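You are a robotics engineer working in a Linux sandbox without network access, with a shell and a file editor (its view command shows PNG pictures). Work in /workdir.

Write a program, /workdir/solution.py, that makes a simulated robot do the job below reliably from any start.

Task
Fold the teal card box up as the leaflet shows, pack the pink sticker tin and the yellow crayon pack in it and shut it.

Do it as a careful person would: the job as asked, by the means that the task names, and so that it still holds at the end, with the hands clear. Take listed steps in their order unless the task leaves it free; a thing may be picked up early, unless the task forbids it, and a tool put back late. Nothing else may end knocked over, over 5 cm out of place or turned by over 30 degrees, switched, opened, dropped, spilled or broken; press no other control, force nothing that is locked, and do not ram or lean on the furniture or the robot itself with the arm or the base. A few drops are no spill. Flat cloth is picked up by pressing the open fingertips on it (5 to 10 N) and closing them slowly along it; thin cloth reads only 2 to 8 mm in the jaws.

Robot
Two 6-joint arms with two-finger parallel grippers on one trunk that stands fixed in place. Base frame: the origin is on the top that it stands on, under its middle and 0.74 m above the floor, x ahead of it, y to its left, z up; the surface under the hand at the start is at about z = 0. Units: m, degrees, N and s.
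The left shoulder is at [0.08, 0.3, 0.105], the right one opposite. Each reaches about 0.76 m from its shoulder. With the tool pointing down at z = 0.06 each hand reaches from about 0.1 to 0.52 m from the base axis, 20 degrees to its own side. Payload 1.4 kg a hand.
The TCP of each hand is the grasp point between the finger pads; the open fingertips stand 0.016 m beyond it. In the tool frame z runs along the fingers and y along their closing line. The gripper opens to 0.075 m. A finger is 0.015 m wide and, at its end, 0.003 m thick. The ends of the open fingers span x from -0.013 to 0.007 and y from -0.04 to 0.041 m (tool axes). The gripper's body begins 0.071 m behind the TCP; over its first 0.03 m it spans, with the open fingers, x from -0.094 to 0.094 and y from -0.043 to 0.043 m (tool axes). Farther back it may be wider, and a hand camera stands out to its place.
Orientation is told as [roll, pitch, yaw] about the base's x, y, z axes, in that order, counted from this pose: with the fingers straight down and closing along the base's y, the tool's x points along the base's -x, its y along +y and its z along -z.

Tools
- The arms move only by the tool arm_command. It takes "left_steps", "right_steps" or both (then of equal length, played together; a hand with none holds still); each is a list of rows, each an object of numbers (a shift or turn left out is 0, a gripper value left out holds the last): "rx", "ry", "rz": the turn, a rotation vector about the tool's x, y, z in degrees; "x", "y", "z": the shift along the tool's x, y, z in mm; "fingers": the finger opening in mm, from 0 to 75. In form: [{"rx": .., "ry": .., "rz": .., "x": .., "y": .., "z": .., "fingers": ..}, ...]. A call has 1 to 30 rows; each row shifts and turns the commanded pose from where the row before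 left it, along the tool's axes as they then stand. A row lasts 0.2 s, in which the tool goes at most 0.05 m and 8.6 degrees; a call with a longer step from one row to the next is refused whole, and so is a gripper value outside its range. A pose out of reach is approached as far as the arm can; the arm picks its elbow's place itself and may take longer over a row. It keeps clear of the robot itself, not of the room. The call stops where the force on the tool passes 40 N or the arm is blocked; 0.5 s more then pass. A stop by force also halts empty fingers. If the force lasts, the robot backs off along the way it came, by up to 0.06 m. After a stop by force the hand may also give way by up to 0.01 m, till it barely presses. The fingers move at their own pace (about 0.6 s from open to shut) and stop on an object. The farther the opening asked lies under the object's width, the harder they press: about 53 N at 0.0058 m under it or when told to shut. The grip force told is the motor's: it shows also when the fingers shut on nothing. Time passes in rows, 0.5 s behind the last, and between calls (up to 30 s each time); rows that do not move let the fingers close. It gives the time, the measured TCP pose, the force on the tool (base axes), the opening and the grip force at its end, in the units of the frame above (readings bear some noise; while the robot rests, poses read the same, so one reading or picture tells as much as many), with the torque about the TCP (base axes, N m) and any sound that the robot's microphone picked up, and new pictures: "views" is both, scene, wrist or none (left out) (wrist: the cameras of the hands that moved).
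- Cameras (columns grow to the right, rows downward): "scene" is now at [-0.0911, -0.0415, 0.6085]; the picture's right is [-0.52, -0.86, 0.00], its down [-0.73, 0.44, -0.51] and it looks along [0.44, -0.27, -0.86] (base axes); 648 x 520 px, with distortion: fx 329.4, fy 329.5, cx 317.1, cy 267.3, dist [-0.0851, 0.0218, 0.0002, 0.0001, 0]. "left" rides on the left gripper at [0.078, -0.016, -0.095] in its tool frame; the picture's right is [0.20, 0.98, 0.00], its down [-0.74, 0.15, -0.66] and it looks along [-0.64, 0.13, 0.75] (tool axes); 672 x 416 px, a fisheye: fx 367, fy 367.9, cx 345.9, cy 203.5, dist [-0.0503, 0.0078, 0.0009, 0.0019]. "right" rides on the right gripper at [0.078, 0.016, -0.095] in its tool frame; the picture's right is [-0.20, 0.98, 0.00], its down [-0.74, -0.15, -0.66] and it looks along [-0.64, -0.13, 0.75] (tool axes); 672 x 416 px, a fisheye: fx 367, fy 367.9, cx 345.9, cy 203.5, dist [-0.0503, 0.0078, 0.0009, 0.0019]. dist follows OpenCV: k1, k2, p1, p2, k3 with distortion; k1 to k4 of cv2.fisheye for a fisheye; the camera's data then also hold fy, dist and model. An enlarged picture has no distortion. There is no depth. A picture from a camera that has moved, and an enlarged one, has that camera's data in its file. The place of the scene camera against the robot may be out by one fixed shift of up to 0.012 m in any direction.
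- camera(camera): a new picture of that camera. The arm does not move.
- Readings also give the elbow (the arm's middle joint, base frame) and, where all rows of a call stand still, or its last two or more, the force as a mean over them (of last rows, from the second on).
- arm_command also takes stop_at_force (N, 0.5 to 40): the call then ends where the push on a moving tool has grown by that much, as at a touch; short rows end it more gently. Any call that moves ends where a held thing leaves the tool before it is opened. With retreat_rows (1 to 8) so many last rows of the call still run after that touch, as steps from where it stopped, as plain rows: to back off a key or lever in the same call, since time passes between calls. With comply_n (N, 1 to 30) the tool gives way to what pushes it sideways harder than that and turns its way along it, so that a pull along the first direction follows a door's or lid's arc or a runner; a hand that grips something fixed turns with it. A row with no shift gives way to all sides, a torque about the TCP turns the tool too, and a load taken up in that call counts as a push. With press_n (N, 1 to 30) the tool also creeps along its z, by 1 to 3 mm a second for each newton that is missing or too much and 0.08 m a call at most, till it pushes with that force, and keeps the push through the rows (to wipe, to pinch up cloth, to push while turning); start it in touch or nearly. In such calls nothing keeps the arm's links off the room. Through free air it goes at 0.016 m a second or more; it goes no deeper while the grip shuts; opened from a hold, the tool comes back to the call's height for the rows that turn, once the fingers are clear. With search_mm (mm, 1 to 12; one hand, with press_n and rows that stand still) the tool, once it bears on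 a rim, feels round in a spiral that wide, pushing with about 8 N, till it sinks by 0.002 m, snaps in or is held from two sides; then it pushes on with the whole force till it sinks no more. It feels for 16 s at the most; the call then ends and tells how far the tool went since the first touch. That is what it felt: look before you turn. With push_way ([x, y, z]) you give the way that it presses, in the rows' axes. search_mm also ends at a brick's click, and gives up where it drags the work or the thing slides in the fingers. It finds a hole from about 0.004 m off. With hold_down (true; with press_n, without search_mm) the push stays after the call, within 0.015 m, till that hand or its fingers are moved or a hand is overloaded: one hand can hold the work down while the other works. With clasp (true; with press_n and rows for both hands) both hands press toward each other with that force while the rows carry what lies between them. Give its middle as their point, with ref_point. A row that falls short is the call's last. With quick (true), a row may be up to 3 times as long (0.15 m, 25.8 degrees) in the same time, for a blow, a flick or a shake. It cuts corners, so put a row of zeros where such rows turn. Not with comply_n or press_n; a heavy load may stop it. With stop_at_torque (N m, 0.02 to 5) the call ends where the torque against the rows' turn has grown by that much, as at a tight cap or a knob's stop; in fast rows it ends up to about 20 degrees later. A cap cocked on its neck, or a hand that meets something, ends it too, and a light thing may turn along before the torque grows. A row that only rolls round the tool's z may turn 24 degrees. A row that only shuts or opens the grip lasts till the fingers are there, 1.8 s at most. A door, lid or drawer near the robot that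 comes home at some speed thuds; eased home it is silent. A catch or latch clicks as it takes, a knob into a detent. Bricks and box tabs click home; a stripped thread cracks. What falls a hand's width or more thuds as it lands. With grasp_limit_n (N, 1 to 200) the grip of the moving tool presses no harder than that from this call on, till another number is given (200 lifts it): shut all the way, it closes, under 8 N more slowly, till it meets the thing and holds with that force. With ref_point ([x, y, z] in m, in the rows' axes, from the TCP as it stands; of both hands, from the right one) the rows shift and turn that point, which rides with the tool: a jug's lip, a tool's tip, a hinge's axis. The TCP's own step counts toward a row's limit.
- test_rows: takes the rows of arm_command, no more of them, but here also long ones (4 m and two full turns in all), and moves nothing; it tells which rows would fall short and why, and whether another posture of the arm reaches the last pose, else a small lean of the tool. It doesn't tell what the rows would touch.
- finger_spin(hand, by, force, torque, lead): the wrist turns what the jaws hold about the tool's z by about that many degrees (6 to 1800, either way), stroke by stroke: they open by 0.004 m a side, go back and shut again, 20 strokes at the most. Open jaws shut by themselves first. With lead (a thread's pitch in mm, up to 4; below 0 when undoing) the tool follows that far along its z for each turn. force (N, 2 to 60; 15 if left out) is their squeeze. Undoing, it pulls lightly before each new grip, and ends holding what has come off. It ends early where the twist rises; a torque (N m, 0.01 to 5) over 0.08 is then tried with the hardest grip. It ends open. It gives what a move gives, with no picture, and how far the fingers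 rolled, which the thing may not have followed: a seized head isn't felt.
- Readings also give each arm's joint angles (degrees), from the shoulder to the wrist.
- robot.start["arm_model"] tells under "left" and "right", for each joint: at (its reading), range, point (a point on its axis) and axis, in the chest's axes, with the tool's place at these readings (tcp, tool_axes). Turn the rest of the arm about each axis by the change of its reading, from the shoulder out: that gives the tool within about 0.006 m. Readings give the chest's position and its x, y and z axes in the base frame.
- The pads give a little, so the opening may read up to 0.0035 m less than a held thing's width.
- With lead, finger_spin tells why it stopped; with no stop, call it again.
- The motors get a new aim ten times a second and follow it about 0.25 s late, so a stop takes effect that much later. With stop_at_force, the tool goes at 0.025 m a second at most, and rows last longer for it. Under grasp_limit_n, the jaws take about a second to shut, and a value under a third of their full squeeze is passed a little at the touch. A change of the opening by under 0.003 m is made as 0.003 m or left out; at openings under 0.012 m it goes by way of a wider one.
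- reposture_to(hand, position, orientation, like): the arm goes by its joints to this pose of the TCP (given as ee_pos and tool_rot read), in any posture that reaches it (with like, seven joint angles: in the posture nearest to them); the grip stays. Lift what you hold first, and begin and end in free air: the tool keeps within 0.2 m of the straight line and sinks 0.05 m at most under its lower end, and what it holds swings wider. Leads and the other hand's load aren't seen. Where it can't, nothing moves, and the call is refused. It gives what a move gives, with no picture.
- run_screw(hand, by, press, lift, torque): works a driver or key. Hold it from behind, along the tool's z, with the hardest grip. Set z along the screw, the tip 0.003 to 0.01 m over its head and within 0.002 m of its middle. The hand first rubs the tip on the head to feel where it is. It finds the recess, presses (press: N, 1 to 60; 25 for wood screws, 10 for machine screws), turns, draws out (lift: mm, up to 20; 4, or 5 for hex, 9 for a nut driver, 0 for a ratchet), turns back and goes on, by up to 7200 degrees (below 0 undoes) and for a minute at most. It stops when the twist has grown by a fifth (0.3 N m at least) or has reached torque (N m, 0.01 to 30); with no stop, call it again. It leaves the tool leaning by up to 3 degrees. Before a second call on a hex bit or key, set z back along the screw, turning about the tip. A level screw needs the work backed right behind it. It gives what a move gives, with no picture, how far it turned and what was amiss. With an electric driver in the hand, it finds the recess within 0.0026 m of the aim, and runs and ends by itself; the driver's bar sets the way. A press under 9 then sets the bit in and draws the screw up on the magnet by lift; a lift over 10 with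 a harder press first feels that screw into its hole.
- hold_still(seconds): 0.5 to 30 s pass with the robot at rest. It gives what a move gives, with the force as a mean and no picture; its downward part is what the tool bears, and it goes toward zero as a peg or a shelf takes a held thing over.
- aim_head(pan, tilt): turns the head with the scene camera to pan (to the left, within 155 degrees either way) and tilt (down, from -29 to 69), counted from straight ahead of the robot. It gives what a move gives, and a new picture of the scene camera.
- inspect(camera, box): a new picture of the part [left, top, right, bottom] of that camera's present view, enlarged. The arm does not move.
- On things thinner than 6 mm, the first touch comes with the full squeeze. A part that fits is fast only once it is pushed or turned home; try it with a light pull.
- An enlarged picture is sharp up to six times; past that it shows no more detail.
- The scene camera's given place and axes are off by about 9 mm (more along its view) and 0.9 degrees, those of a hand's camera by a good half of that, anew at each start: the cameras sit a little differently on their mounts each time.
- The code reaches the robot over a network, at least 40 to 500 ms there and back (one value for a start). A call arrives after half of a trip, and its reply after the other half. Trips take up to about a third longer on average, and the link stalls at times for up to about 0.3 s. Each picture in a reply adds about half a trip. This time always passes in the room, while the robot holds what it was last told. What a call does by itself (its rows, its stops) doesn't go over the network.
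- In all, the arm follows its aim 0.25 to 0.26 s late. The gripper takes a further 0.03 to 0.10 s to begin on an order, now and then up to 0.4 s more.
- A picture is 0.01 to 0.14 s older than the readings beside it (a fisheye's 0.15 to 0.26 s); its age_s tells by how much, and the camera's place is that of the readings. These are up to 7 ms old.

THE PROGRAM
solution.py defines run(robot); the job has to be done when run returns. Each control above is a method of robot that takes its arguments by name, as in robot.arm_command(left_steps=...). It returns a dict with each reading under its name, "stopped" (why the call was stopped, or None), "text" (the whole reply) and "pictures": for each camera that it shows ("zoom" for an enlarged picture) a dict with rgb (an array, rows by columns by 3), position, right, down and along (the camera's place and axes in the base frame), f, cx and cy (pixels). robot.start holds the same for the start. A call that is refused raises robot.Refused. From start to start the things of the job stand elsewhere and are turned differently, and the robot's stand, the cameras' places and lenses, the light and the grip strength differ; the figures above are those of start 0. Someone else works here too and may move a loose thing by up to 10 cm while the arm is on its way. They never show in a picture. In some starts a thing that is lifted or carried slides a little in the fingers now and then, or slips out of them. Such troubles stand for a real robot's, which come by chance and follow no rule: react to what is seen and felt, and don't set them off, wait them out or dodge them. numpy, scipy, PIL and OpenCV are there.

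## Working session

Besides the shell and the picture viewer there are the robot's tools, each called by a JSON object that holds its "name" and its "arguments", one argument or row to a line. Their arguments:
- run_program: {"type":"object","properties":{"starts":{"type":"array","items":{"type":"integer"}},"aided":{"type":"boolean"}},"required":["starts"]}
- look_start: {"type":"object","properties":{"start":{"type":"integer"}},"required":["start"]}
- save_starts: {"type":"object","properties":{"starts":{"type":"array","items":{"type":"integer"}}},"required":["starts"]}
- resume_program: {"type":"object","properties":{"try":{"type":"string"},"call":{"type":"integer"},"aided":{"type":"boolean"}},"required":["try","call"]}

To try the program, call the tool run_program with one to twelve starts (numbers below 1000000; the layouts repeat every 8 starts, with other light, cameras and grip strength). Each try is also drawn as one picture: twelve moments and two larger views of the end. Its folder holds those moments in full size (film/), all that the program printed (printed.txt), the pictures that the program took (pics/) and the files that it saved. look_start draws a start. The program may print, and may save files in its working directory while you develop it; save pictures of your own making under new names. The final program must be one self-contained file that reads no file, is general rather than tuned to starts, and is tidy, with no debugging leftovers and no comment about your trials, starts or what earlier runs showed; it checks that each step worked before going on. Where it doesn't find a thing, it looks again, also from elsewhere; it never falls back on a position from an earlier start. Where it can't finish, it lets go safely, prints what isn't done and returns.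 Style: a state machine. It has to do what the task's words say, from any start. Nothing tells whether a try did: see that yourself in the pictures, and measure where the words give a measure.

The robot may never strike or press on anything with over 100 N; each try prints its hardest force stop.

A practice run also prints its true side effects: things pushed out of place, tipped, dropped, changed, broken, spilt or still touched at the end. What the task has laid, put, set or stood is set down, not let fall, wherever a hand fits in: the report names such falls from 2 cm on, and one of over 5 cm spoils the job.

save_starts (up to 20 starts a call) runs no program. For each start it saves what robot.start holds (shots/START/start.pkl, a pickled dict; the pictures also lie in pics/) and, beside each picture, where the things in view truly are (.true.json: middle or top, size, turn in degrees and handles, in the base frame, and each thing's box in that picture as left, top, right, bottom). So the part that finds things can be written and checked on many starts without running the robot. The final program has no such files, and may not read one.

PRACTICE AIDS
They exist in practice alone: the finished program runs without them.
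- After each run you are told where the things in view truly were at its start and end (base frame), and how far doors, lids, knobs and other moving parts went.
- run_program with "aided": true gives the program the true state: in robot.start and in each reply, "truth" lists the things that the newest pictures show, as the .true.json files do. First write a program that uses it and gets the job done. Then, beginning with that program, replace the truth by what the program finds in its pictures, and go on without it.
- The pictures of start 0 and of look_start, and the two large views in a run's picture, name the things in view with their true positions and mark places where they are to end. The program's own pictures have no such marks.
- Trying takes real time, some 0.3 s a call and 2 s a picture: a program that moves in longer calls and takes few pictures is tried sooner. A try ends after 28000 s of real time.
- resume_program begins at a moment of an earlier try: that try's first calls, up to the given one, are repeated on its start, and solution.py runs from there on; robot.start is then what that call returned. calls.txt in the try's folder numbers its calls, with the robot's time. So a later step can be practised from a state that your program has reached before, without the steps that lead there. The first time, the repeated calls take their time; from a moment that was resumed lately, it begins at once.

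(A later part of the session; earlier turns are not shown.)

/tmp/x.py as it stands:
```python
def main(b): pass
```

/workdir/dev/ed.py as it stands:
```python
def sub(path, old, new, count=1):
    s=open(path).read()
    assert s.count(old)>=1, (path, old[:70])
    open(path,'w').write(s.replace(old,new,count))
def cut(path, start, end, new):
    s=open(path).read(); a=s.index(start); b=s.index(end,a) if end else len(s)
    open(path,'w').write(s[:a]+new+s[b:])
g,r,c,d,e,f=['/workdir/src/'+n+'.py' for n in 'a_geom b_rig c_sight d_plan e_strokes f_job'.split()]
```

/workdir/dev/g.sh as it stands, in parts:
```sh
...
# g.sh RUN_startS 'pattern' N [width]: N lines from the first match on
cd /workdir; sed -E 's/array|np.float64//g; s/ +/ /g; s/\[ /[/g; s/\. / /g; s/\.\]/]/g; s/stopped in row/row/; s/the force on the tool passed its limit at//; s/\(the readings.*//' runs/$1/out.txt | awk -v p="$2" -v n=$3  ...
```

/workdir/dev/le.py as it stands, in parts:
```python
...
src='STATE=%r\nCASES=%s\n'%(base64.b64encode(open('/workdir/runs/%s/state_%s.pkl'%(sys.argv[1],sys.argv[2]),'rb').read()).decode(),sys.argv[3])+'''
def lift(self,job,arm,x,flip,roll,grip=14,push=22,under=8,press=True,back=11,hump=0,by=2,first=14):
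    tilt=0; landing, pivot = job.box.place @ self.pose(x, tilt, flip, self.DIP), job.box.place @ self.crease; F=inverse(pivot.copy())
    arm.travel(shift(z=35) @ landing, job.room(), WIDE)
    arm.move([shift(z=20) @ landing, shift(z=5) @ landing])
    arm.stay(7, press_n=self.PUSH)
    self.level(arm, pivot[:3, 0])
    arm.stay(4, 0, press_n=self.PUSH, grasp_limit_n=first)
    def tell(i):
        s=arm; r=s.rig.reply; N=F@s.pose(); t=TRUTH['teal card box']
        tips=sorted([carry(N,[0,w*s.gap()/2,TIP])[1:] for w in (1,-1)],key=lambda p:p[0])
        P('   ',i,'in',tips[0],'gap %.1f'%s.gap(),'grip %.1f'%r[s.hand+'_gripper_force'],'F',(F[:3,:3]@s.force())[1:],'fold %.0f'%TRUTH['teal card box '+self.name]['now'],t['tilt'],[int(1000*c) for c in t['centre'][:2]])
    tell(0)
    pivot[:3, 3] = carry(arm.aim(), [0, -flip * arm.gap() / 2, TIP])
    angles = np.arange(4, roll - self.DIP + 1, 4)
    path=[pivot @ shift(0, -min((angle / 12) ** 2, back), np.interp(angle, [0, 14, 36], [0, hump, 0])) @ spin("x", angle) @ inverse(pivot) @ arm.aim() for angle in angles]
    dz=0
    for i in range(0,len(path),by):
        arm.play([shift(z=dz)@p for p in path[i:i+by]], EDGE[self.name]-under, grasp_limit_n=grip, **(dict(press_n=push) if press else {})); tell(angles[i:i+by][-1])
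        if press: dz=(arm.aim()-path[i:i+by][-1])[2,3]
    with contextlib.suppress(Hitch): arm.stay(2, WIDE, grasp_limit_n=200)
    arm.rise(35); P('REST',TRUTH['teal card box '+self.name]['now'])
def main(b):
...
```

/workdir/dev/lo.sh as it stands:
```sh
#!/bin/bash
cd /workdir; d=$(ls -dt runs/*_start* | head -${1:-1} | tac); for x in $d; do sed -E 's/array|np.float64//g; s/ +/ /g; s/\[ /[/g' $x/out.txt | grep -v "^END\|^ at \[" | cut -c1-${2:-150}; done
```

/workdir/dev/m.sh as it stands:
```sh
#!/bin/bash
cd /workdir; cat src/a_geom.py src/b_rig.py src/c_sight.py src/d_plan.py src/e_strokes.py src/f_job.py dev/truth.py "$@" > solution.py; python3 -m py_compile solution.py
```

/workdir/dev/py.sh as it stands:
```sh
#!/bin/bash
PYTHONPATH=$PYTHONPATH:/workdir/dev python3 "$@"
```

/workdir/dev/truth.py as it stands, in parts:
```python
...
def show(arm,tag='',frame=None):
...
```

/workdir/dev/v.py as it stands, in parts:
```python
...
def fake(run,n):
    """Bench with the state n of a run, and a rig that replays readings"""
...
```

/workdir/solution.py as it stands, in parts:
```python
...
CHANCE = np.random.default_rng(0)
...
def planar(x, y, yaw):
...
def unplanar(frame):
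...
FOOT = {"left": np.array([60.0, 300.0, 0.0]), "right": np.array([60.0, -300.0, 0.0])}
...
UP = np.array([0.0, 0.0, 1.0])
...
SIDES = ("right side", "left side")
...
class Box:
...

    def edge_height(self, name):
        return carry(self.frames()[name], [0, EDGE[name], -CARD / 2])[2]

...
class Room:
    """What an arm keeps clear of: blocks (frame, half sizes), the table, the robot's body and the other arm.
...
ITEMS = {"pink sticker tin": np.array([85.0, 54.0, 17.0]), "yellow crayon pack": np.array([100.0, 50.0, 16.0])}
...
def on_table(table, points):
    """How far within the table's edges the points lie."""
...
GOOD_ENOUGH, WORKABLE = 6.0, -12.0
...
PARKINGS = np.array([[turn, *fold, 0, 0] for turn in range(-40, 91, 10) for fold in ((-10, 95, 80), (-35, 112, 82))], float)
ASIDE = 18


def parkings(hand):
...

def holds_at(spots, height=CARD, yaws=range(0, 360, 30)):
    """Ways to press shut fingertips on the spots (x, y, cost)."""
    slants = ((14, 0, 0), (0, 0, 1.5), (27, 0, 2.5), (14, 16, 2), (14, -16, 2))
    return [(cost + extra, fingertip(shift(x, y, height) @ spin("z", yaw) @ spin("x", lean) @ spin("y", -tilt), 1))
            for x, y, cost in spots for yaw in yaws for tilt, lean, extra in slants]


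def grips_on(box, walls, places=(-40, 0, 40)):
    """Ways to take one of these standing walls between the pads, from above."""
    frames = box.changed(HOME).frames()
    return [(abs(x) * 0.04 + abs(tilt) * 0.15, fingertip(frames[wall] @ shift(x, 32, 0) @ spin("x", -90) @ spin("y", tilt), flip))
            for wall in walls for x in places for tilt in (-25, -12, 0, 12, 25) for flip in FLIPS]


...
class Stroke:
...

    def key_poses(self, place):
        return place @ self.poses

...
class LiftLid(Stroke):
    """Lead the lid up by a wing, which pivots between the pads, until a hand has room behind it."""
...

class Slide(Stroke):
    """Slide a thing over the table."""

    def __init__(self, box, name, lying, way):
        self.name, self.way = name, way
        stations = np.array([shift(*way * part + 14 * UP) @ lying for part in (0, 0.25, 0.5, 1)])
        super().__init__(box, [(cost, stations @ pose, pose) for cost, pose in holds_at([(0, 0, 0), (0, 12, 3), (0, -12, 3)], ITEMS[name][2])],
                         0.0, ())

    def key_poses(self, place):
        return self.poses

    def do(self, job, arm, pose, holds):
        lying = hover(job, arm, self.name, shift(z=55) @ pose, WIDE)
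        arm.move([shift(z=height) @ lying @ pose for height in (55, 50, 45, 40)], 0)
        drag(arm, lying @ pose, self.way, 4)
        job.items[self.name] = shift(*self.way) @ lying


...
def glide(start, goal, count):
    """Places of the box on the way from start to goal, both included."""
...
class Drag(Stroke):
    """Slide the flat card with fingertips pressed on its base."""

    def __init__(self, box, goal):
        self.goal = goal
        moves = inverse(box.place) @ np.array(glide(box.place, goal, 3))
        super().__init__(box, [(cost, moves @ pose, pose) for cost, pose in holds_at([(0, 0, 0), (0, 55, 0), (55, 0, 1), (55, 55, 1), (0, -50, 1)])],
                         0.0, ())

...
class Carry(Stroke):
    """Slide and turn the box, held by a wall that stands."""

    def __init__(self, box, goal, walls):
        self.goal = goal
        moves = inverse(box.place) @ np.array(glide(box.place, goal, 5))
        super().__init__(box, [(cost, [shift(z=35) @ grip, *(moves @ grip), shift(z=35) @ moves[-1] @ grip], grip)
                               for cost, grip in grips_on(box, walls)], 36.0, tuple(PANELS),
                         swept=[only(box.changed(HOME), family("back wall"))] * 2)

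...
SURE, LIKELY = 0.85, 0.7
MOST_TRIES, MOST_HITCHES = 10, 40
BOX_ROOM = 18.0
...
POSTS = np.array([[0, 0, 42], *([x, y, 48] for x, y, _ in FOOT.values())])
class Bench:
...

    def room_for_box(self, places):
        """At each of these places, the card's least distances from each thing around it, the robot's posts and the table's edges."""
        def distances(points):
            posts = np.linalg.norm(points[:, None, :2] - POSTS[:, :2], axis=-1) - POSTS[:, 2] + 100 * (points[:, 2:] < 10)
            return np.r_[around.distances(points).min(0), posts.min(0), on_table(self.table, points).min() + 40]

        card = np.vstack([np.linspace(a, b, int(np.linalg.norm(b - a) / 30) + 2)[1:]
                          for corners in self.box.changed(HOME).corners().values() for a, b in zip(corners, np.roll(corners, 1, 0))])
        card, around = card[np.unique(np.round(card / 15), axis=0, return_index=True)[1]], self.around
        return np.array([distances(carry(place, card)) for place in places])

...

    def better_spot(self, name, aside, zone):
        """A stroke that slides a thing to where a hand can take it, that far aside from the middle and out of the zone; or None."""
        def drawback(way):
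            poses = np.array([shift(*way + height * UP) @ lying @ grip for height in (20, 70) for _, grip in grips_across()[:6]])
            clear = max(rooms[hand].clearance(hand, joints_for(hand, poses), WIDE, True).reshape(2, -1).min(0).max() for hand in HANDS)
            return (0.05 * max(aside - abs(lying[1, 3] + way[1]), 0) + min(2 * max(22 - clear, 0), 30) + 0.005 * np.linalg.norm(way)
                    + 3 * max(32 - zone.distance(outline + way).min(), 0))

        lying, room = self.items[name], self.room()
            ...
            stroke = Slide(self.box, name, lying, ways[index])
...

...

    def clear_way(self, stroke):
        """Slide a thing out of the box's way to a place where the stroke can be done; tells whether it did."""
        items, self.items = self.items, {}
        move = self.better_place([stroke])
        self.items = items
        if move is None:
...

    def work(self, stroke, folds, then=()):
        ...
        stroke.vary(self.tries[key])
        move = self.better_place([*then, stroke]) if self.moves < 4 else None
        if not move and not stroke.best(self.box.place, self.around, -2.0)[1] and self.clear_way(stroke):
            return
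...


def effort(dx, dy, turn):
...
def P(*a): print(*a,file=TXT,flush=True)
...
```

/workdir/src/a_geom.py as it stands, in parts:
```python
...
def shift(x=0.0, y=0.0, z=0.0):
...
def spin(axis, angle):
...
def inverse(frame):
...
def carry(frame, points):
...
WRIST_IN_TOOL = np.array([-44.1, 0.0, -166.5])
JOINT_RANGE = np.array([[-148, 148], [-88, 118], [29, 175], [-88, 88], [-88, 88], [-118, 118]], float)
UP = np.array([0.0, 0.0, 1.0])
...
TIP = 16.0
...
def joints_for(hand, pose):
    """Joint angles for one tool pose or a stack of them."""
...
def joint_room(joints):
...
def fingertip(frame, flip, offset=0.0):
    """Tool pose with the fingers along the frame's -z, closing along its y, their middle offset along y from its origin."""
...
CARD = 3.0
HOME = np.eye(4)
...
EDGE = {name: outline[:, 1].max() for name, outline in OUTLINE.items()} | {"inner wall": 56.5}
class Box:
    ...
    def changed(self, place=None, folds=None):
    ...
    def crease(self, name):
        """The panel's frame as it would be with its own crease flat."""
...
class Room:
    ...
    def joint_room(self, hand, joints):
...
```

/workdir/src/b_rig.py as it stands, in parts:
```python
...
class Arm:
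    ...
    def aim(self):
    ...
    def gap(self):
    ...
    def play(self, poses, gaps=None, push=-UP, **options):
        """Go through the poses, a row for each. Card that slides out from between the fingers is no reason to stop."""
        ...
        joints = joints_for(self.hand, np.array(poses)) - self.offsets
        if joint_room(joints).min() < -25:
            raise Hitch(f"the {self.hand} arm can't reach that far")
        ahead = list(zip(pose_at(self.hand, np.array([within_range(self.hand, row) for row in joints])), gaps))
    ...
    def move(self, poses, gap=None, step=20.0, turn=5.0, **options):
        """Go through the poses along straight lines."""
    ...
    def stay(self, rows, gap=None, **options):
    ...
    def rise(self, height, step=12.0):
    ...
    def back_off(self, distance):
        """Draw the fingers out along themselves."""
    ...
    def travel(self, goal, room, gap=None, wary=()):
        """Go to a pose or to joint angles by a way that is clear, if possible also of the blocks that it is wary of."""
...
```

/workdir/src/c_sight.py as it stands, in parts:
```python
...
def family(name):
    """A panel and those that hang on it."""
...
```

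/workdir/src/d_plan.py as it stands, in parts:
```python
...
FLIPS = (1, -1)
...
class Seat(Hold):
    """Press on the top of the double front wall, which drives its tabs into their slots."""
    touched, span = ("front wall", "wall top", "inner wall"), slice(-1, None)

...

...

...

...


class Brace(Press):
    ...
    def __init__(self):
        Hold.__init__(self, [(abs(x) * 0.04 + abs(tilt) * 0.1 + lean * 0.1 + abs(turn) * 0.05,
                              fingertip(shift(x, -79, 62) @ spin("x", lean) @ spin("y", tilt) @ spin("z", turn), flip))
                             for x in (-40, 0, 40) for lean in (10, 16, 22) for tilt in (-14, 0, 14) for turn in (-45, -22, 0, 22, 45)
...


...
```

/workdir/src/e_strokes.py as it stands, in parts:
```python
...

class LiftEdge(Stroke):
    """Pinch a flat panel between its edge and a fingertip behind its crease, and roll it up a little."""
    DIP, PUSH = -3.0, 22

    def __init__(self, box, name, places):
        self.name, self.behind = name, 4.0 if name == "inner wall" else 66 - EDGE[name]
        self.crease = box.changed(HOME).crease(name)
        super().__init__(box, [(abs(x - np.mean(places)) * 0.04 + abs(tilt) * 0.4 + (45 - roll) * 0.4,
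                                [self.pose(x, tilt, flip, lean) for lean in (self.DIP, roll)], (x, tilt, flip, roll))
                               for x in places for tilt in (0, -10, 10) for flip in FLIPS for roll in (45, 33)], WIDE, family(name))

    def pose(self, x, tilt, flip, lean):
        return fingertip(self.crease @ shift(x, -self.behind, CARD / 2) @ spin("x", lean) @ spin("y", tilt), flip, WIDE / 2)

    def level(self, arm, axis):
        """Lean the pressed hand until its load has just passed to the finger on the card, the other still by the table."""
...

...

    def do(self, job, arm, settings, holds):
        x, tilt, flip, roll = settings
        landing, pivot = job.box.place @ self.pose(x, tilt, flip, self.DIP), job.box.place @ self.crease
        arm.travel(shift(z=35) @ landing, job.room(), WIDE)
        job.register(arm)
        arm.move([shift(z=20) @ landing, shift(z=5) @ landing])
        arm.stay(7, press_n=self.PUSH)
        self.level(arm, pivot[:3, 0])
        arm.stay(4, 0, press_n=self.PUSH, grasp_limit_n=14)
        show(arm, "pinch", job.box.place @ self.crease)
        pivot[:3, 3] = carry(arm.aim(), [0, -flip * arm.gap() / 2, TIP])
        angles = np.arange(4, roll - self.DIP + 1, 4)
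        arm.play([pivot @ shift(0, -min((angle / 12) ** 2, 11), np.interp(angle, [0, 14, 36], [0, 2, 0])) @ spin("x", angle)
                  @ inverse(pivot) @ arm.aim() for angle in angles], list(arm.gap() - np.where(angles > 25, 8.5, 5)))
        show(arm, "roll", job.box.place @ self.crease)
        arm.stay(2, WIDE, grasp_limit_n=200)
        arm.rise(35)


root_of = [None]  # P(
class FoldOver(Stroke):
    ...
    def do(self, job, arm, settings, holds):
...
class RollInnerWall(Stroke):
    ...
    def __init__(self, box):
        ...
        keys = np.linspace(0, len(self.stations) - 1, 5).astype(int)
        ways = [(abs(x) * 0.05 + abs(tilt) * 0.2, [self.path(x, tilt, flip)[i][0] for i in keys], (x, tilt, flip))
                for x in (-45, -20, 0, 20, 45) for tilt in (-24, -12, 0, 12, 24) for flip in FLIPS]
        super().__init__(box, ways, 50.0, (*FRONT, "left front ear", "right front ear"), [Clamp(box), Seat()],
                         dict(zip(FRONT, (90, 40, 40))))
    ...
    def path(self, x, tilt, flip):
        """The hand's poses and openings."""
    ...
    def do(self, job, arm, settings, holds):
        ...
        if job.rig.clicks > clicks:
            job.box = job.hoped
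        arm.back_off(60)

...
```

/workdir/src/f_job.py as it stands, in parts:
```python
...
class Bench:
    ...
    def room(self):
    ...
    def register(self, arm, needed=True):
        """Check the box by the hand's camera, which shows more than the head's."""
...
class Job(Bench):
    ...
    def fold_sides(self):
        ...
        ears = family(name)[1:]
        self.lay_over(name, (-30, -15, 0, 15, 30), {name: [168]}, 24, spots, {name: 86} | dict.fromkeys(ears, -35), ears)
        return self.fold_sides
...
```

{"name": "resume_program", "arguments": {
  "try": "086_start49",
  "call": 116,
  "aided": true
}}

```text
start 49: the program ran to its end; ended at 305 s after 15 calls; force stops 0; side effects: mail box is still touched; picture: runs/091_start49/film.png
truly, at the start (base frame, m): teal card box middle [0.189, 0.108, 0.002], turned 38.0 degrees; pink sticker tin middle [0.04, -0.155, 0.009], turned -18.0 degrees; teal card box inside top [0.188, 0.11, 0.003], turned 38.0 degrees; yellow crayon pack middle [0.303, -0.127, 0.008], turned 34.0 degrees; card box leaflet middle [0.497, 0.256, 0.133], turned -96.0 degrees; teal card box right side middle [0.284, 0.183, 0.002], turned to -0.0 degrees (shut 90.0, open 0.0); teal card box right back ear middle [0.217, 0.267, 0.002], turned to 0.0 degrees (shut 90.0, open 0.0); teal card box right front ear middle [0.35, 0.098, 0.002], turned to -0.0 degrees (shut 90.0, open 0.0); teal card box right lid wing middle [0.139, 0.349, 0.002], turned to 0.0 degrees (shut 90.0, open 0.0); teal card box inner wall middle [0.297, -0.029, 0.002], turned to -0.0 degrees (shut 90.0, open 0.0); teal card box back wall middle [0.12, 0.195, 0.002], turned to -0.0 degrees (shut 90.0, open 0.0); teal card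 box front wall middle [0.257, 0.021, 0.002], turned to -0.0 degrees (shut 90.0, open 0.0); teal card box wall top middle [0.277, -0.004, 0.002], turned to -0.0 degrees (shut 90.0, open 0.0); teal card box left front ear middle [0.161, -0.051, 0.002], turned to -0.0 degrees (shut 90.0, open 0.0); teal card box lid middle [0.055, 0.278, 0.002], turned to -0.0 degrees (shut 90.0, open 0.0); teal card box left side middle [0.094, 0.034, 0.002], turned to 0.0 degrees (shut 90.0, open 0.0)
truly, at the end (base frame, m): teal card box middle [0.2, 0.118, 0.01], turned 36.0 degrees; pink sticker tin middle [0.028, -0.249, 0.009], turned -26.0 degrees; teal card box inside top [0.199, 0.12, 0.011], turned 36.0 degrees; yellow crayon pack middle [0.307, -0.367, 0.008], turned 33.0 degrees; teal card box left side middle [0.102, 0.047, 0.013], turned to 8.0 degrees (shut 90.0, open 0.0); teal card box left front ear middle [0.166, -0.039, 0.021], turned to 0.1 degrees (shut 90.0, open 0.0); teal card box front wall middle [0.265, 0.029, 0.018], turned to -0.2 degrees (shut 90.0, open 0.0); teal card box left back ear middle [0.039, 0.134, 0.006], turned to 2.3 degrees (shut 90.0, open 0.0); teal card box wall top middle [0.284, 0.003, 0.02], turned to 0.0 degrees (shut 90.0, open 0.0); teal card box inner wall middle [0.303, -0.023, 0.023], turned to -0.0 degrees (shut 90.0, open 0.0); teal card box back wall middle [0.135, 0.207, 0.003], turned to 2.9 degrees (shut 90.0, open 0.0); teal card box right side middle [0.275, 0.176, 0.039], turned to 83.7 degrees (shut 90.0, open 0.0); teal card box right front ear middle [0.349, 0.106, 0.044], turned to -40.2 degrees (shut 90.0, open 0.0); teal card box right back ear middle [0.228, 0.268, 0.029], turned to -33.9 degrees (shut 90.0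, open 0.0); teal card box left lid wing middle [-0.018, 0.231, 0.002], turned to 0.2 degrees (shut 90.0, open 0.0); teal card box lid middle [0.072, 0.293, 0.002], turned to 1.5 degrees (shut 90.0, open 0.0)
truly, parts that move: teal card box right side turns from 90 (shut) to 0 (open) degrees: -0 at the start, -0 to 83.7 on the way, 83.7 at the end; teal card box right back ear turns from 90 (shut) to 0 (open) degrees: 0 at the start, -40.2 to 0 on the way, -33.9 at the end; teal card box right front ear turns from 90 (shut) to 0 (open) degrees: -0 at the start, -40.3 to -0 on the way, -40.2 at the end; teal card box right lid wing turns from 90 (shut) to 0 (open) degrees: 0 at the start, 0 to 0.1 on the way, 0.1 at the end; teal card box inner wall turns from 90 (shut) to 0 (open) degrees: -0 at the start, -0 to -0 on the way, -0 at the end; teal card box back wall turns from 90 (shut) to 0 (open) degrees: -0 at the start, -0 to 2.9 on the way, 2.9 at the end; teal card box front wall turns from 90 (shut) to 0 (open) degrees: -0 at the start, -0.2 to 0.1 on the way, -0.2 at the end; teal card box wall top turns from 90 (shut) to 0 (open) degrees: -0 at the start, -0 to -0 on the way, 0 at the end
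```

```bash
cd /workdir; dev/lo.sh
```

```text
left side left -1 -30 45 {'press': True, 'push': 24, 'by': 2}
 0 in [-2.4 3.1] gap 65.2 grip 8.6 F [2.3 22.1] fold 0 0 [187, 109]
 8.0 in [-3.2 2.1] gap 64.8 grip 14.4 F [2.1 25.8] fold 8 0 [187, 109]
 16.0 in [-2.8 1.5] gap 64.2 grip 11.9 F [0.1 27.7] fold 19 0 [187, 109]
 24.0 in [4. 3.2] gap 51.0 grip 0.1 F [-3.6 21.3] fold 8 0 [187, 109]
 32.0 in [3.7 2.5] gap 50.9 grip 0.1 F [-5.2 19.8] fold 8 0 [187, 109]
 40.0 in [3.2 2.2] gap 50.8 grip 0.0 F [-5.1 17.5] fold 8 0 [187, 109]
 48.0 in [4.5 2.3] gap 50.6 grip 0.0 F [-5.2 15. ] fold 8 0 [186, 108]
REST 8.0
```

```bash
cd /workdir; sed -i 's/by=2,first=14):/by=2,first=14,behind=None):\n    self.behind=self.behind if behind is None else behind/' dev/le.py; python3 dev/le.py 086_start49 116 "[('left side','left',-1,-30,45,dict(press=True,push=24,by=2,behind=2.5))]"
```

```text
(no output)
```

{"name": "resume_program", "arguments": {
  "try": "086_start49",
  "call": 116,
  "aided": true
}}

```text
start 49: the program ran to its end; ended at 305 s after 16 calls; force stops 0; side effects: none; picture: runs/092_start49/film.png
truly, at the start (base frame, m): teal card box middle [0.189, 0.108, 0.002], turned 38.0 degrees; pink sticker tin middle [0.04, -0.155, 0.009], turned -18.0 degrees; teal card box inside top [0.188, 0.11, 0.003], turned 38.0 degrees; yellow crayon pack middle [0.303, -0.127, 0.008], turned 34.0 degrees; card box leaflet middle [0.497, 0.256, 0.133], turned -96.0 degrees; teal card box right side middle [0.284, 0.183, 0.002], turned to -0.0 degrees (shut 90.0, open 0.0); teal card box right back ear middle [0.217, 0.267, 0.002], turned to 0.0 degrees (shut 90.0, open 0.0); teal card box right front ear middle [0.35, 0.098, 0.002], turned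 to -0.0 degrees (shut 90.0, open 0.0); teal card box right lid wing middle [0.139, 0.349, 0.002], turned to 0.0 degrees (shut 90.0, open 0.0); teal card box inner wall middle [0.297, -0.029, 0.002], turned to -0.0 degrees (shut 90.0, open 0.0); teal card box back wall middle [0.12, 0.195, 0.002], turned to -0.0 degrees (shut 90.0, open 0.0); teal card box front wall middle [0.257, 0.021, 0.002], turned to -0.0 degrees (shut 90.0, open 0.0); teal card box wall top middle [0.277, -0.004, 0.002], turned to -0.0 degrees (shut 90.0, open 0.0); teal card box left front ear middle [0.161, -0.051, 0.002], turned to -0.0 degrees (shut 90.0, open 0.0); teal card box lid middle [0.055, 0.278, 0.002], turned to -0.0 degrees (shut 90.0, open 0.0); teal card box left side middle [0.094, 0.034, 0.002], turned to 0.0 degrees (shut 90.0, open 0.0)
truly, at the end (base frame, m): teal card box middle [0.19, 0.116, 0.002], turned 40.0 degrees; pink sticker tin middle [0.028, -0.249, 0.009], turned -26.0 degrees; teal card box inside top [0.189, 0.117, 0.003], turned 40.0 degrees; yellow crayon pack middle [0.307, -0.367, 0.008], turned 33.0 degrees; teal card box left side middle [0.097, 0.038, 0.005], turned to 6.4 degrees (shut 90.0, open 0.0); teal card box left front ear middle [0.167, -0.044, 0.005], turned to 0.1 degrees (shut 90.0, open 0.0); teal card box front wall middle [0.261, 0.031, 0.002], turned to 0.0 degrees (shut 90.0, open 0.0); teal card box left back ear middle [0.029, 0.121, 0.005], turned to 0.1 degrees (shut 90.0, open 0.0); teal card box wall top middle [0.282, 0.006, 0.002], turned to 0.0 degrees (shut 90.0, open 0.0); teal card box back wall middle [0.119, 0.201, 0.002], turned to -0.0 degrees (shut 90.0, open 0.0); teal card box inner wall middle [0.302, -0.019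, 0.002], turned to -0.0 degrees (shut 90.0, open 0.0); teal card box right side middle [0.263, 0.176, 0.031], turned to 83.7 degrees (shut 90.0, open 0.0); teal card box right front ear middle [0.342, 0.111, 0.028], turned to -40.1 degrees (shut 90.0, open 0.0); teal card box right back ear middle [0.212, 0.266, 0.028], turned to -40.2 degrees (shut 90.0, open 0.0); teal card box left lid wing middle [-0.035, 0.214, 0.002], turned to 0.2 degrees (shut 90.0, open 0.0); teal card box lid middle [0.051, 0.282, 0.002], turned to 0.0 degrees (shut 90.0, open 0.0)
truly, parts that move: teal card box right side turns from 90 (shut) to 0 (open) degrees: -0 at the start, -0 to 83.7 on the way, 83.7 at the end; teal card box right back ear turns from 90 (shut) to 0 (open) degrees: 0 at the start, -40.2 to 0 on the way, -40.2 at the end; teal card box right front ear turns from 90 (shut) to 0 (open) degrees: -0 at the start, -40.3 to -0 on the way, -40.1 at the end; teal card box right lid wing turns from 90 (shut) to 0 (open) degrees: 0 at the start, 0 to 0.1 on the way, 0.1 at the end; teal card box inner wall turns from 90 (shut) to 0 (open) degrees: -0 at the start, -0 to -0 on the way, -0 at the end; teal card box back wall turns from 90 (shut) to 0 (open) degrees: -0 at the start, -0 to 0.1 on the way, -0 at the end; teal card box front wall turns from 90 (shut) to 0 (open) degrees: -0 at the start, -0 to 0.2 on the way, 0 at the end; teal card box wall top turns from 90 (shut) to 0 (open) degrees: -0 at the start, -0 to -0 on the way, 0 at the end
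```

```bash
cd /workdir; dev/lo.sh
```

```text
left side left -1 -30 45 {'press': True, 'push': 24, 'by': 2, 'behind': 2.5}
 0 in [3.3 4. ] gap 59.6 grip 12.7 F [1.7 19.8] fold 0 0 [188, 110]
 8.0 in [2.6 1.9] gap 59.4 grip 12.2 F [0.3 26.6] fold 8 0 [188, 110]
 16.0 in [3.8 1.9] gap 59.0 grip 10.2 F [-1.9 27.8] fold 18 0 [188, 110]
 24.0 in [7.5 3.2] gap 51.5 grip 0.0 F [-6.3 22.6] fold 6 0 [188, 110]
 32.0 in [6.9 3.1] gap 51.4 grip 0.0 F [-5.4 20.1] fold 6 0 [188, 110]
 40.0 in [7.2 2.3] gap 51.3 grip 0.1 F [1.4 5.6] fold 6 0 [188, 110]
 48.0 in [10.7 1.7] gap 51.0 grip 0.1 F [-3.3 16.6] fold 6 0 [184, 109]
REST 6.4
```

```bash
cd /workdir; sed -i 's/    arm.rise(35); P(/    arm.back_off(12); arm.rise(35); P(/' dev/le.py; python3 dev/le.py 086_start49 116 "[('left side','left',-1,-30,33,dict(press=True,push=24,by=12,behind=5,grip=18)),('left side','left',-1,-30,45,dict(press=True,push=24,by=2,behind=5,grip=18))]"
```

```text
(no output)
```

{"name": "resume_program", "arguments": {
  "try": "086_start49",
  "call": 116,
  "aided": true
}}

```text
start 49: the program ran to its end; ended at 344 s after 34 calls; force stops 0; side effects: none; picture: runs/093_start49/film.png
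truly, at the start (base frame, m): teal card box middle [0.189, 0.108, 0.002], turned 38.0 degrees; pink sticker tin middle [0.04, -0.155, 0.009], turned -18.0 degrees; teal card box inside top [0.188, 0.11, 0.003], turned 38.0 degrees; yellow crayon pack middle [0.303, -0.127, 0.008], turned 34.0 degrees; card box leaflet middle [0.497, 0.256, 0.133], turned -96.0 degrees; teal card box right side middle [0.284, 0.183, 0.002], turned to -0.0 degrees (shut 90.0, open 0.0); teal card box right back ear middle [0.217, 0.267, 0.002], turned to 0.0 degrees (shut 90.0, open 0.0); teal card box right front ear middle [0.35, 0.098, 0.002], turned to -0.0 degrees (shut 90.0, open 0.0); teal card box right lid wing middle [0.139, 0.349, 0.002], turned to 0.0 degrees (shut 90.0, open 0.0); teal card box inner wall middle [0.297, -0.029, 0.002], turned to -0.0 degrees (shut 90.0, open 0.0); teal card box back wall middle [0.12, 0.195, 0.002], turned to -0.0 degrees (shut 90.0, open 0.0); teal card box front wall middle [0.257, 0.021, 0.002], turned to -0.0 degrees (shut 90.0, open 0.0); teal card box wall top middle [0.277, -0.004, 0.002], turned to -0.0 degrees (shut 90.0, open 0.0); teal card box left front ear middle [0.161, -0.051, 0.002], turned to -0.0 degrees (shut 90.0, open 0.0); teal card box lid middle [0.055, 0.278, 0.002], turned to -0.0 degrees (shut 90.0, open 0.0); teal card box left side middle [0.094, 0.034, 0.002], turned to 0.0 degrees (shut 90.0, open 0.0)
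truly, at the end (base frame, m): teal card box middle [0.189, 0.124, 0.002], turned 43.0 degrees; pink sticker tin middle [0.028, -0.249, 0.009], turned -26.0 degrees; teal card box inside top [0.188, 0.125, 0.003], turned 43.0 degrees; yellow crayon pack middle [0.307, -0.367, 0.008], turned 33.0 degrees; teal card box right back ear middle [0.203, 0.275, 0.028], turned to -40.2 degrees (shut 90.0, open 0.0); teal card box right lid wing middle [0.118, 0.358, 0.002], turned to 0.1 degrees (shut 90.0, open 0.0); teal card box right side middle [0.258, 0.189, 0.031], turned to 83.6 degrees (shut 90.0, open 0.0); card box leaflet middle [0.498, 0.256, 0.133], turned -96.0 degrees; teal card box back wall middle [0.113, 0.204, 0.002], turned to -0.0 degrees (shut 90.0, open 0.0); teal card box right front ear middle [0.341, 0.129, 0.028], turned to -40.0 degrees (shut 90.0, open 0.0); teal card box lid middle [0.041, 0.281, 0.002], turned to 0.0 degrees (shut 90.0, open 0.0); teal card box lid flap middle [-0.029, 0.354, 0.002], turned to 0.0 degrees (shut 90.0, open 0.0); teal card box front wall middle [0.266, 0.043, 0.002], turned to 0.0 degrees (shut 90.0, open 0.0); teal card box left back ear middle [0.031, 0.121, 0.016], turned to 0.1 degrees (shut 90.0, open 0.0); teal card box left front ear middle [0.179, -0.035, 0.016], turned to 0.1 degrees (shut 90.0, open 0.0); teal card box left lid wing middle [-0.041, 0.208, 0.002], turned to 0.1 degrees (shut 90.0, open 0.0)
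truly, parts that move: teal card box right side turns from 90 (shut) to 0 (open) degrees: -0 at the start, -0 to 83.7 on the way, 83.6 at the end; teal card box right back ear turns from 90 (shut) to 0 (open) degrees: 0 at the start, -40.2 to 0 on the way, -40.2 at the end; teal card box right front ear turns from 90 (shut) to 0 (open) degrees: -0 at the start, -40.3 to -0 on the way, -40 at the end; teal card box right lid wing turns from 90 (shut) to 0 (open) degrees: 0 at the start, 0 to 0.1 on the way, 0.1 at the end; teal card box inner wall turns from 90 (shut) to 0 (open) degrees: -0 at the start, -0 to -0 on the way, -0 at the end; teal card box back wall turns from 90 (shut) to 0 (open) degrees: -0 at the start, -0 to 0.1 on the way, -0 at the end; teal card box front wall turns from 90 (shut) to 0 (open) degrees: -0 at the start, -0 to 0.1 on the way, 0 at the end; teal card box wall top turns from 90 (shut) to 0 (open) degrees: -0 at the start, -0 to -0 on the way, -0 at the end
```

```bash
cd /workdir; dev/lo.sh
```

```text
left side left -1 -30 33 {'press': True, 'push': 24, 'by': 12, 'behind': 5, 'grip': 18}
 0 in [-0.4 3.2] gap 62.6 grip 11.7 F [1.7 22.1] fold 0 0 [188, 110]
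 36.0 in [7. 2.7] gap 49.2 grip 0.0 F [-7.3 21.8] fold 8 0 [185, 109]
REST 7.7
 look 384 0.97 at [188. 113. 39.] err [12.4 -0.6 -0.4] | ls=8 | STATE 132 0m
left side left -1 -30 45 {'press': True, 'push': 24, 'by': 2, 'behind': 5, 'grip': 18}
 0 in [0.7 3.6] gap 61.9 grip 12.7 F [1.4 22.2] fold 8 0 [186, 112]
 8.0 in [0.1 2. ] gap 61.5 grip 14.6 F [1.1 26.3] fold 16 0 [186, 112]
 16.0 in [4.2 2. ] gap 57.4 grip 9.5 F [-0.6 27.1] fold 26 0 [186, 112]
 24.0 in [7.2 3. ] gap 54.5 grip 14.8 F [-3.1 23.9] fold 34 0 [186, 112]
 32.0 in [6.5 2.7] gap 54.2 grip 14.7 F [-3. 20.2] fold 44 0 [186, 112]
 40.0 in [6.8 3. ] gap 53.5 grip 14.6 F [-5. 18.6] fold 53 0 [185, 112]
 48.0 in [9.1 2.8] gap 53.2 grip 14.4 F [-4.8 17.5] fold 62 0 [180, 112]
REST 29.1
 look 381 0.99 at [189. 124. 43.] err [12.2 -1.7 -0.3] | ls=29 | STATE 150 0m
```

```bash
cd /workdir; grep -h -A3 -- "-- PushLid\|-- TuckFlap" runs/086_*/out.txt runs/079_*/out.txt | grep " hold " | sed -E 's/ +/ /g; s/\[ /[/g' | awk '{gsub(/[\[\]]/,""); printf "%s/%s/%s ", $5,$6,$9}'; echo; grep -h "HITCH" runs/086_*/out.txt | sed -E 's/[0-9.]+/N/g; s/\(the readings.*//' | cut -c1-130 | sort | uniq -c | sort -rn; grep -h -A8 -- "-- LiftLid" runs/086_*/out.txt | grep "look\|^--" | sed -E 's/ +/ /g; s/.*\| (.*) \| STATE.*/   => \1/; s/call.*//' | tr '\n' ' ' | sed 's/-- /\n/g' | grep LiftLid | cut -c1-100
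```

```text
-78.9/58.7/4. -77.8/58.9/3.1 -81.9/36./-1. -81.6/38.4/0.2 -77.5/59.6/1.5 -76./59.4/3. -77.2/57.8/1.8 -76.1/57.9/2.9 -80.9/64.7/5.3 -79.3/61.5/6.6 -77./59.3/2. -77.7/59.1/1.3 -78.6/64.8/11.3 -80.8/63.8/8.1 -79.3/63./10.8 -79.4/63.4/9.3 -77.2/59.6/4. -78.9/58.8/4.5 -76.2/57.7/3.3 -77.2/58./1.8 -80.6/63.6/5.8 -79.3/64.2/4.2 -77.6/62.8/3.5 -77.3/60.6/1.7 -80.9/60.2/9.3 -78.2/62./8.9 -79.1/64.3/11.3 -77./64.2/8.5 -77.9/57.7/1.3 -75.6/57.4/3.4 -77.5/57./3.1 -75.9/58.2/3.1 -79.8/59.5/2.3 
     20 HITCH pack no hand can reach
     10 HITCH raise_back_wall no hand can reach
      8 HITCH fold_sides left arm: row N (row N: the arm can't take that pose from this posture; short by N m and N degrees)
      4 HITCH fold_sides right arm: stopped in row N (right hand): the force on the tool passed its limit at N N 
      2 HITCH raise_back_wall the holding hand has missed the box
      2 HITCH fold_sides right arm: row N (row N: the arm can't take that pose from this posture; short by N m and N degrees)
      2 HITCH fold_sides left arm: stopped in row N (left hand): the force on the tool passed its limit at N N 
      1 HITCH turn_ears right arm: row N (row N: the arm can't take that pose from this posture; short by N m and N degrees)
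      1 HITCH roll_inner_wall right arm: row N (row N: the arm would meet the other arm; short by N m and N degrees)
      1 HITCH raise_back_wall the lid has withstood N tries
      1 HITCH raise_back_wall left arm: stopped in row N (left hand): the arm was blocked (forearm on the robot's body); the commanded pos
      1 HITCH pack the yellow crayon pack has withstood N tries
      1 HITCH pack the pink sticker tin has withstood N tries
      1 HITCH make_room the pink sticker tin is not under the hand
      1 HITCH crease_lid_parts right arm: stopped in row N (right hand): the force on the tool passed its limit at N N 
      1 HITCH crease_lid_parts right arm: row N (row N: the arm can't take that pose from this posture; short by N m and N degrees)
      1 HITCH crease_lid_parts left arm: row N (row N: the arm can't take that pose from this posture; short by N m and N degrees)
LiftLid lid 13.2 left (-1, 85, 0, 8, -1) [-0. -0.]     => bw=23 l=13 
LiftLid lid 13.1 right (-1, 105, 0, 8, -1) [0. 0.]     => bw=25 l=14 
LiftLid lid 13.1 right (-1, 105, 0, 8, -1) [-0. 0.]     => bw=23 l=8 llw=94 
LiftLid lid 11.2 left (-1, 85, 0, 8, -1) [0. 0.]     => bw=22 l=14 
LiftLid lid 4.1 right (-1, 105, 0, 8, -1) [55. -0.]     => bw=23 l=14 
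LiftLid lid 14.0 left (-1, 85, 10, 8, -1) [-0. -0.]     => bw=24 l=15 
LiftLid lid 14.0 left (-1, 85, 10, 8, -1) [-0. -0.]     => bw=24 l=14 llw=94 
LiftLid lid 4.4 left (1, 70, 0, 8, -1) [-55. 0.]     => bw=22 l=11 rlw=94 
LiftLid lid 4.6 left (1, 70, 0, 8, -1) [-55. 0.]   look 507 0.91 at [273. -98. 37.] err [-7.7 -3.1 -
LiftLid lid 13.1 right (-1, 105, 0, 8, -1) [-0. 0.]     => bw=25 l=14 llw=95 
LiftLid lid 13.1 right (-1, 105, 0, 8, -1) [ 0. -0.]     => bw=25 l=11 
LiftLid lid 11.2 left (-1, 85, 0, 8, -1) [0. 0.]     => bw=22 l=14 llw=94 
LiftLid lid -12.0 None (1, 85, 40, 0, 1)   look 448 0.91 at [ 438. -356. 36.] err [-11.6 -3.6 -0.8] 
LiftLid lid -12.0 None (1, 85, 40, 0, 1)   look 389 0.83 at [ 321. -226. 63.] err [-10. -3.3 -0.9] w
LiftLid lid -12.0 None (1, 85, 40, 0, 1)   look 383 0.83 at [ 321. -226. 63.] err [-10. -3.2 -0.9] w
LiftLid lid -12.0 None (1, 85, 40, 0, 1)   look 380 0.83 at [ 321. -226. 63.] err [-10. -3.3 -0.9] w
LiftLid lid -12.0 None (1, 85, 40, 0, 1)   look 387 0.83 at [ 321. -226. 63.] err [-10.1 -3.2 -0.9] 
LiftLid lid -12.0 None (1, 85, 40, 0, 1)   look 384 0.83 at [ 321. -226. 63.] err [-10.1 -3.2 -0.9] 
LiftLid lid -12.0 None (1, 85, 40, 0, 1)   look 385 0.83 at [ 321. -226. 63.] err [-10.1 -3.2 -0.9] 
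LiftLid lid -12.0 None (1, 85, 40, 0, 1)   look 384 0.83 at [ 321. -226. 63.] err [-10.1 -3.2 -0.9] 
LiftLid lid -12.0 None (1, 85, 40, 0, 1)   look 385 0.83 at [ 321. -226. 63.] err [-9.9 -3.2 -0.9] w
LiftLid lid -12.0 None (1, 85, 40, 0, 1)   look 380 0.83 at [ 321. -226. 63.] err [-9.9 -3.1 -0.9] w
```

```bash
cd /workdir; PYTHONPATH=dev python3 - <<'EOF'
from ed import *
# A
sub(g,"[29, 175], [-88, 88], [-88, 88], [-118, 118]]","[29, 164], [-88, 88], [-78, 78], [-118, 118]]")
sub(r,"""        if joint_room(joints).min() < -25:
""","""        if joint_room(joints).min() < -25 or np.abs(np.diff([joints_for(self.hand, self.command), *joints], axis=0)).max() > 45:
""")
sub(d,"fingertip(shift(x, -79, 62)","fingertip(shift(x, -77, 62)")
# D
cut(e,"class LiftEdge(Stroke):","    def level(self, arm, axis):",'''class LiftEdge(Stroke):
    """Pinch a flat panel between its edge and a fingertip pressed just behind its crease, and roll it up a little."""
    BEHIND, DIP, ROLL, PUSH = 4.5, -3.0, 36.0, 22

    def __init__(self, box, name, places):
        self.name, self.crease, self.gap = name, box.changed(HOME).crease(name), EDGE[name] + 16
        super().__init__(box, [(abs(x - np.mean(places)) * 0.04 + abs(tilt) * 0.4,
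                                [self.pose(x, tilt, flip, lean) for lean in (self.DIP, self.ROLL)], (x, tilt, flip))
                               for x in places for tilt in (0, -10, 10) for flip in FLIPS], self.gap, family(name))

    def pose(self, x, tilt, flip, lean):
        return fingertip(self.crease @ shift(x, -self.BEHIND, CARD / 2) @ spin("x", lean) @ spin("y", tilt), flip, self.gap / 2)

''')
cut(e,"""    def do(self, job, arm, settings, holds):
        x, tilt, flip, roll = settings""","root_of = [None]",'''    def do(self, job, arm, settings, holds):
        landing, pivot = job.box.place @ self.pose(*settings, self.DIP), job.box.place @ self.crease
        arm.travel(shift(z=35) @ landing, job.room(), self.gap)
        job.register(arm)
        arm.move([shift(z=20) @ landing, shift(z=5) @ landing])
        arm.stay(7, press_n=self.PUSH)
        self.level(arm, pivot[:3, 0])
        arm.stay(4, 0, press_n=self.PUSH, grasp_limit_n=14)
        show(arm, "pinch", job.box.place @ self.crease)
        pivot[:3, 3] = carry(arm.aim(), [0, -settings[2] * arm.gap() / 2, TIP])
        arm.play([pivot @ shift(0, -(angle / 12) ** 2) @ spin("x", angle) @ inverse(pivot) @ arm.aim() for angle in np.arange(4, self.ROLL + 1, 4)],
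                 EDGE[self.name] - 8, press_n=self.PUSH, grasp_limit_n=18)
        show(arm, "roll", job.box.place @ self.crease)
        arm.play([shift(z=height) @ arm.aim() for height in (7, 13, 17, 19)], [None, *[self.gap] * 3], grasp_limit_n=200)
        arm.rise(25)


''')
# E
sub(f,"{name: [168]}, 24, spots","{name: [156]}, 28, spots")
# F
sub(e,"""        ways = [(abs(x) * 0.05 + abs(tilt) * 0.2, [self.path(x, tilt, flip)[i][0] for i in keys], (x, tilt, flip))
                for x in (-45, -20, 0, 20, 45) for tilt in (-24, -12, 0, 12, 24) for flip in FLIPS]
""","""        paths = {way: self.path(*way) for way in itertools.product((-45, -20, 0, 20, 45), (-24, -12, 0, 12, 24), FLIPS)}
        ways = [(abs(way[0]) * 0.05 + abs(way[1]) * 0.2, [path[i][0] for i in keys] + [path[-1][0] @ shift(z=-45)], way) for way, path in paths.items()]
""")
sub(d,'"inner wall"), slice(-1, None)','"inner wall"), slice(-2, None)')
sub(e,"""            job.box = job.hoped
        arm.back_off(60)""","""            job.box = job.hoped
        arm.back_off(50)""")
EOF
grep -n "np.ndim(gaps)" src/*.py
```

```text
src/b_rig.py:61:        gaps, self.engaged = [gaps] * len(poses) if np.ndim(gaps) == 0 else gaps, True
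```

```bash
cd /workdir; PYTHONPATH=dev python3 - <<'EOF'
from ed import *
cut(d,"def holds_at(","def grips_on(",'''def holds_at(spots, height=CARD, yaws=range(0, 360, 30), slants=SLANTS):
    """Ways to press shut fingertips on the spots (x, y, cost)."""
    return [(cost + extra, fingertip(shift(x, y, height) @ spin("z", yaw) @ spin("x", lean) @ spin("y", -tilt), 1))
            for x, y, cost in spots for yaw in yaws for tilt, lean, extra in slants]


''')
sub(d,"ASIDE = 18\n","ASIDE = 18\nSLANTS = ((14, 0, 0), (0, 0, 1.5), (27, 0, 2.5), (14, 16, 2), (14, -16, 2))  # tilt, lean, cost\n")
cut(e,'''class Slide(Stroke):''',"    def key_poses(self, place):\n        return self.poses",'''class Slide(Stroke):
    """Slide a thing over the table, and stop short of the end of the hand's reach."""
    SPOTS = ((0, 0, 0), (0, 14, 2), (0, -14, 2), (28, 0, 3), (-28, 0, 3))

    def __init__(self, box, name, lying, way):
        self.name, self.way = name, way
        stations = np.array([shift(*way * part + 14 * UP) @ lying for part in (0, 0.25, 0.5, 1, 1 + 20 / np.linalg.norm(way))])
        holds = holds_at(self.SPOTS, ITEMS[name][2], slants=(*SLANTS, (42, 0, 4), (-14, 0, 3), (-30, 0, 4)))
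        super().__init__(box, [(cost, stations @ pose, pose) for cost, pose in holds], 0.0, ())

''')
cut(f,"    def room_for_box(","    def better_spot(",'''    def room_for_box(self, places, box):
        """At each of these places, the card's least distances from each thing around it, the robot's posts and the table's edges."""
        def distances(points):
            posts = np.linalg.norm(points[:, None, :2] - POSTS[:, :2], axis=-1) - POSTS[:, 2] + 100 * (points[:, 2:] < 10)
            return np.r_[around.distances(points).min(0), posts.min(0), on_table(self.table, points).min() + 40]

        card = np.vstack([np.linspace(a, b, int(np.linalg.norm(b - a) / 30) + 2)[1:]
                          for corners in box.changed(HOME).corners().values() for a, b in zip(corners, np.roll(corners, 1, 0))])
        card, around = card[np.unique(np.round(card / 15), axis=0, return_index=True)[1]], self.around
        return np.array([distances(carry(place, card)) for place in places])

    def is_free(self, start, goal):
        """Whether the box has its room on the way between two places, or at least what it has at the way's ends."""
        room = self.room_for_box(glide(start, goal, 12), self.box)
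        return (room >= np.minimum(BOX_ROOM, room[[0, -1]].min(0) - 1)).all()

    def mover(self, start, goal):
        """The stroke that takes the box straight from one place to another, if that can be done."""
        if not self.is_free(start, goal):
            return None
        box = self.box.changed(start)
        stroke = Carry(box, goal) if box.standing() else Drag(box, goal)
        return stroke if stroke.best(start, self.around, 0.0)[1] else None

    def better_place(self, strokes, folds):
        """A stroke that moves the box to or toward a place where these strokes, which make these folds, go better; or None."""
        def score(place, least):
            result = np.inf
            for stroke in strokes:
                result = min(result, stroke.best(place, self.around, least)[0])
                if result <= least:
                    break
            return result

        def cramp(places):
            room = np.min([self.room_for_box(places, box) for box in (self.box, self.box.changed(folds=folds))], (0, 2))
            return np.interp(room, [-50, 3, BOX_ROOM], [110, 7, 0])

        @functools.cache
        def leg_to(index):
            return self.mover(start, goals[index])

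        start = self.box.place
        reach, move = score(start, WORKABLE), None
        best = max(reach - cramp([start])[0], WORKABLE - 10)
        if best >= GOOD_ENOUGH - 4 * self.moves and reach > WORKABLE:
            return None
        (x, y, yaw), turns = unplanar(start), np.arange(-90, 91, 10) if self.box.standing() else np.zeros(1)
        grid = np.array(list(itertools.product(range(150, 451, 20), range(-390, 391, 30), yaw + turns)))
        grid += CHANCE.uniform(-1, 1, 3) * [10, 15, 5 * turns.any()]
        goals = [planar(*spot) for spot in grid]
        cramps = cramp(goals)
        costs = cramps + [2 + effort(u - x, v - y, turn - yaw) + 0.02 * max(math.hypot(u - 260, v) - 120, 0) for u, v, turn in grid]
        order = [index for index in np.argsort(costs) if cramps[index] < 7]
        stopovers = CHANCE.permutation([index for index in order if cramps[index] < 2][:200])[:40]
        for index in order:
            cost, goal = costs[index], goals[index]
            if best + cost > 17:
                break
            value = min(score(goal, max(best + cost, -6)), 17.0)
            if value > max(best + cost, -6):
                detours = (leg_to(via) for via in stopovers if best < -4 and leg_to(via) and self.mover(goals[via], goal))
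                if stroke := leg_to(index) or next(detours, None):
                    best, move = value - cost, stroke
        P("MOVE", move and unplanar(move.goal), round(best, 1))
        return move or (self.better_place(strokes[-1:], folds) if len(strokes) > 1 else None)

''')
sub(f,"""            return (0.05 * max(aside - abs(lying[1, 3] + way[1]), 0) + min(2 * max(22 - clear, 0), 30) + 0.005 * np.linalg.norm(way)
""","""            remote = min(abs(np.linalg.norm(lying[:3, 3] + way - foot) - 300) for foot in FOOT.values()) * (clear < 7)
            return (0.05 * max(aside - abs(lying[1, 3] + way[1]), 0) + min(2 * max(22 - clear, 0), 30) + 0.05 * remote + 0.005 * np.linalg.norm(way)
""")
sub(f,"def clear_way(self, stroke):","def clear_way(self, stroke, folds):")
sub(f,"move = self.better_place([stroke])\n","move = self.better_place([stroke], folds)\n")
sub(f,"move = self.better_place([*then, stroke]) if self.moves < 4 else None","move = self.better_place([*then, stroke], folds) if self.moves < MOST_MOVES else None")
sub(f,"self.clear_way(stroke):","self.clear_way(stroke, folds):")
sub(f,"MOST_TRIES, MOST_HITCHES = 10, 40","MOST_TRIES, MOST_MOVES, MOST_HITCHES = 10, 6, 40")
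sub(e,"def __init__(self, box, goal, walls):","def __init__(self, box, goal):")
sub(e,"grips_on(box, walls)], 36.0","grips_on(box, box.standing())], 36.0")
sub(g,"    def edge_height(self, name):",'''    def standing(self):
        return [wall for wall in SIDES if 65 < self.folds[wall] < 110]

    def edge_height(self, name):''')
EOF
dev/m.sh /tmp/x.py
cat > /tmp/a.py <<'EOF'
from v import *
import solution as S
S.P=print
for run,n,name in (('086_start49',760,'pink sticker tin'),('086_start47',783,'yellow crayon pack')):
    b,SN=fake(run,n); del SN
    for k in range(3):
        t=time.time(); st=b.better_spot(name,0,Room([],None)); print('%.1fs'%(time.time()-t))
        if not st: break
        s=st.best(b.box.place,b.around); print(s[:3]); b.items[name]=shift(*st.way)@b.items[name]
for n in 593,638:
    b,SN=fake('086_start55',n); del SN
    for k in range(4):
        t=time.time(); st=b.better_place([LiftLid(b.box)],{"back wall": 19, "lid": 22}); print('%.1fs'%(time.time()-t))
        if not st: break
        b.box=b.box.changed(st.goal); b.moves+=1
    print(LiftLid(b.box).best(b.box.place,b.around,-12)[:2])
EOF
dev/py.sh /tmp/a.py
```

```text
2.6s
SLIDE yellow crayon pack [ 593.6 -559.9   57.8] [-90.  90.   0.] 44.7 0.6
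0.4s
(np.float64(9.756335667201451), 'right', np.int64(160))
0.0s
MOVE [ 212.7 -276.9   10.4] -6.8
3.8s
MOVE [ 336.2 -298.2   28.3] -4.2
3.4s
MOVE [ 408.3 -358.8   44.4] -4.7
3.8s
MOVE [ 263.6 -262.6   20.3] -6.8
3.6s
(-12, None)
MOVE [ 382.9 -314.6   31.5] 0.6
3.4s
MOVE [245.9 -92.4  36.1] -4.5
3.4s
0.2s
(np.float64(4.5576701572963145), 'left')
```

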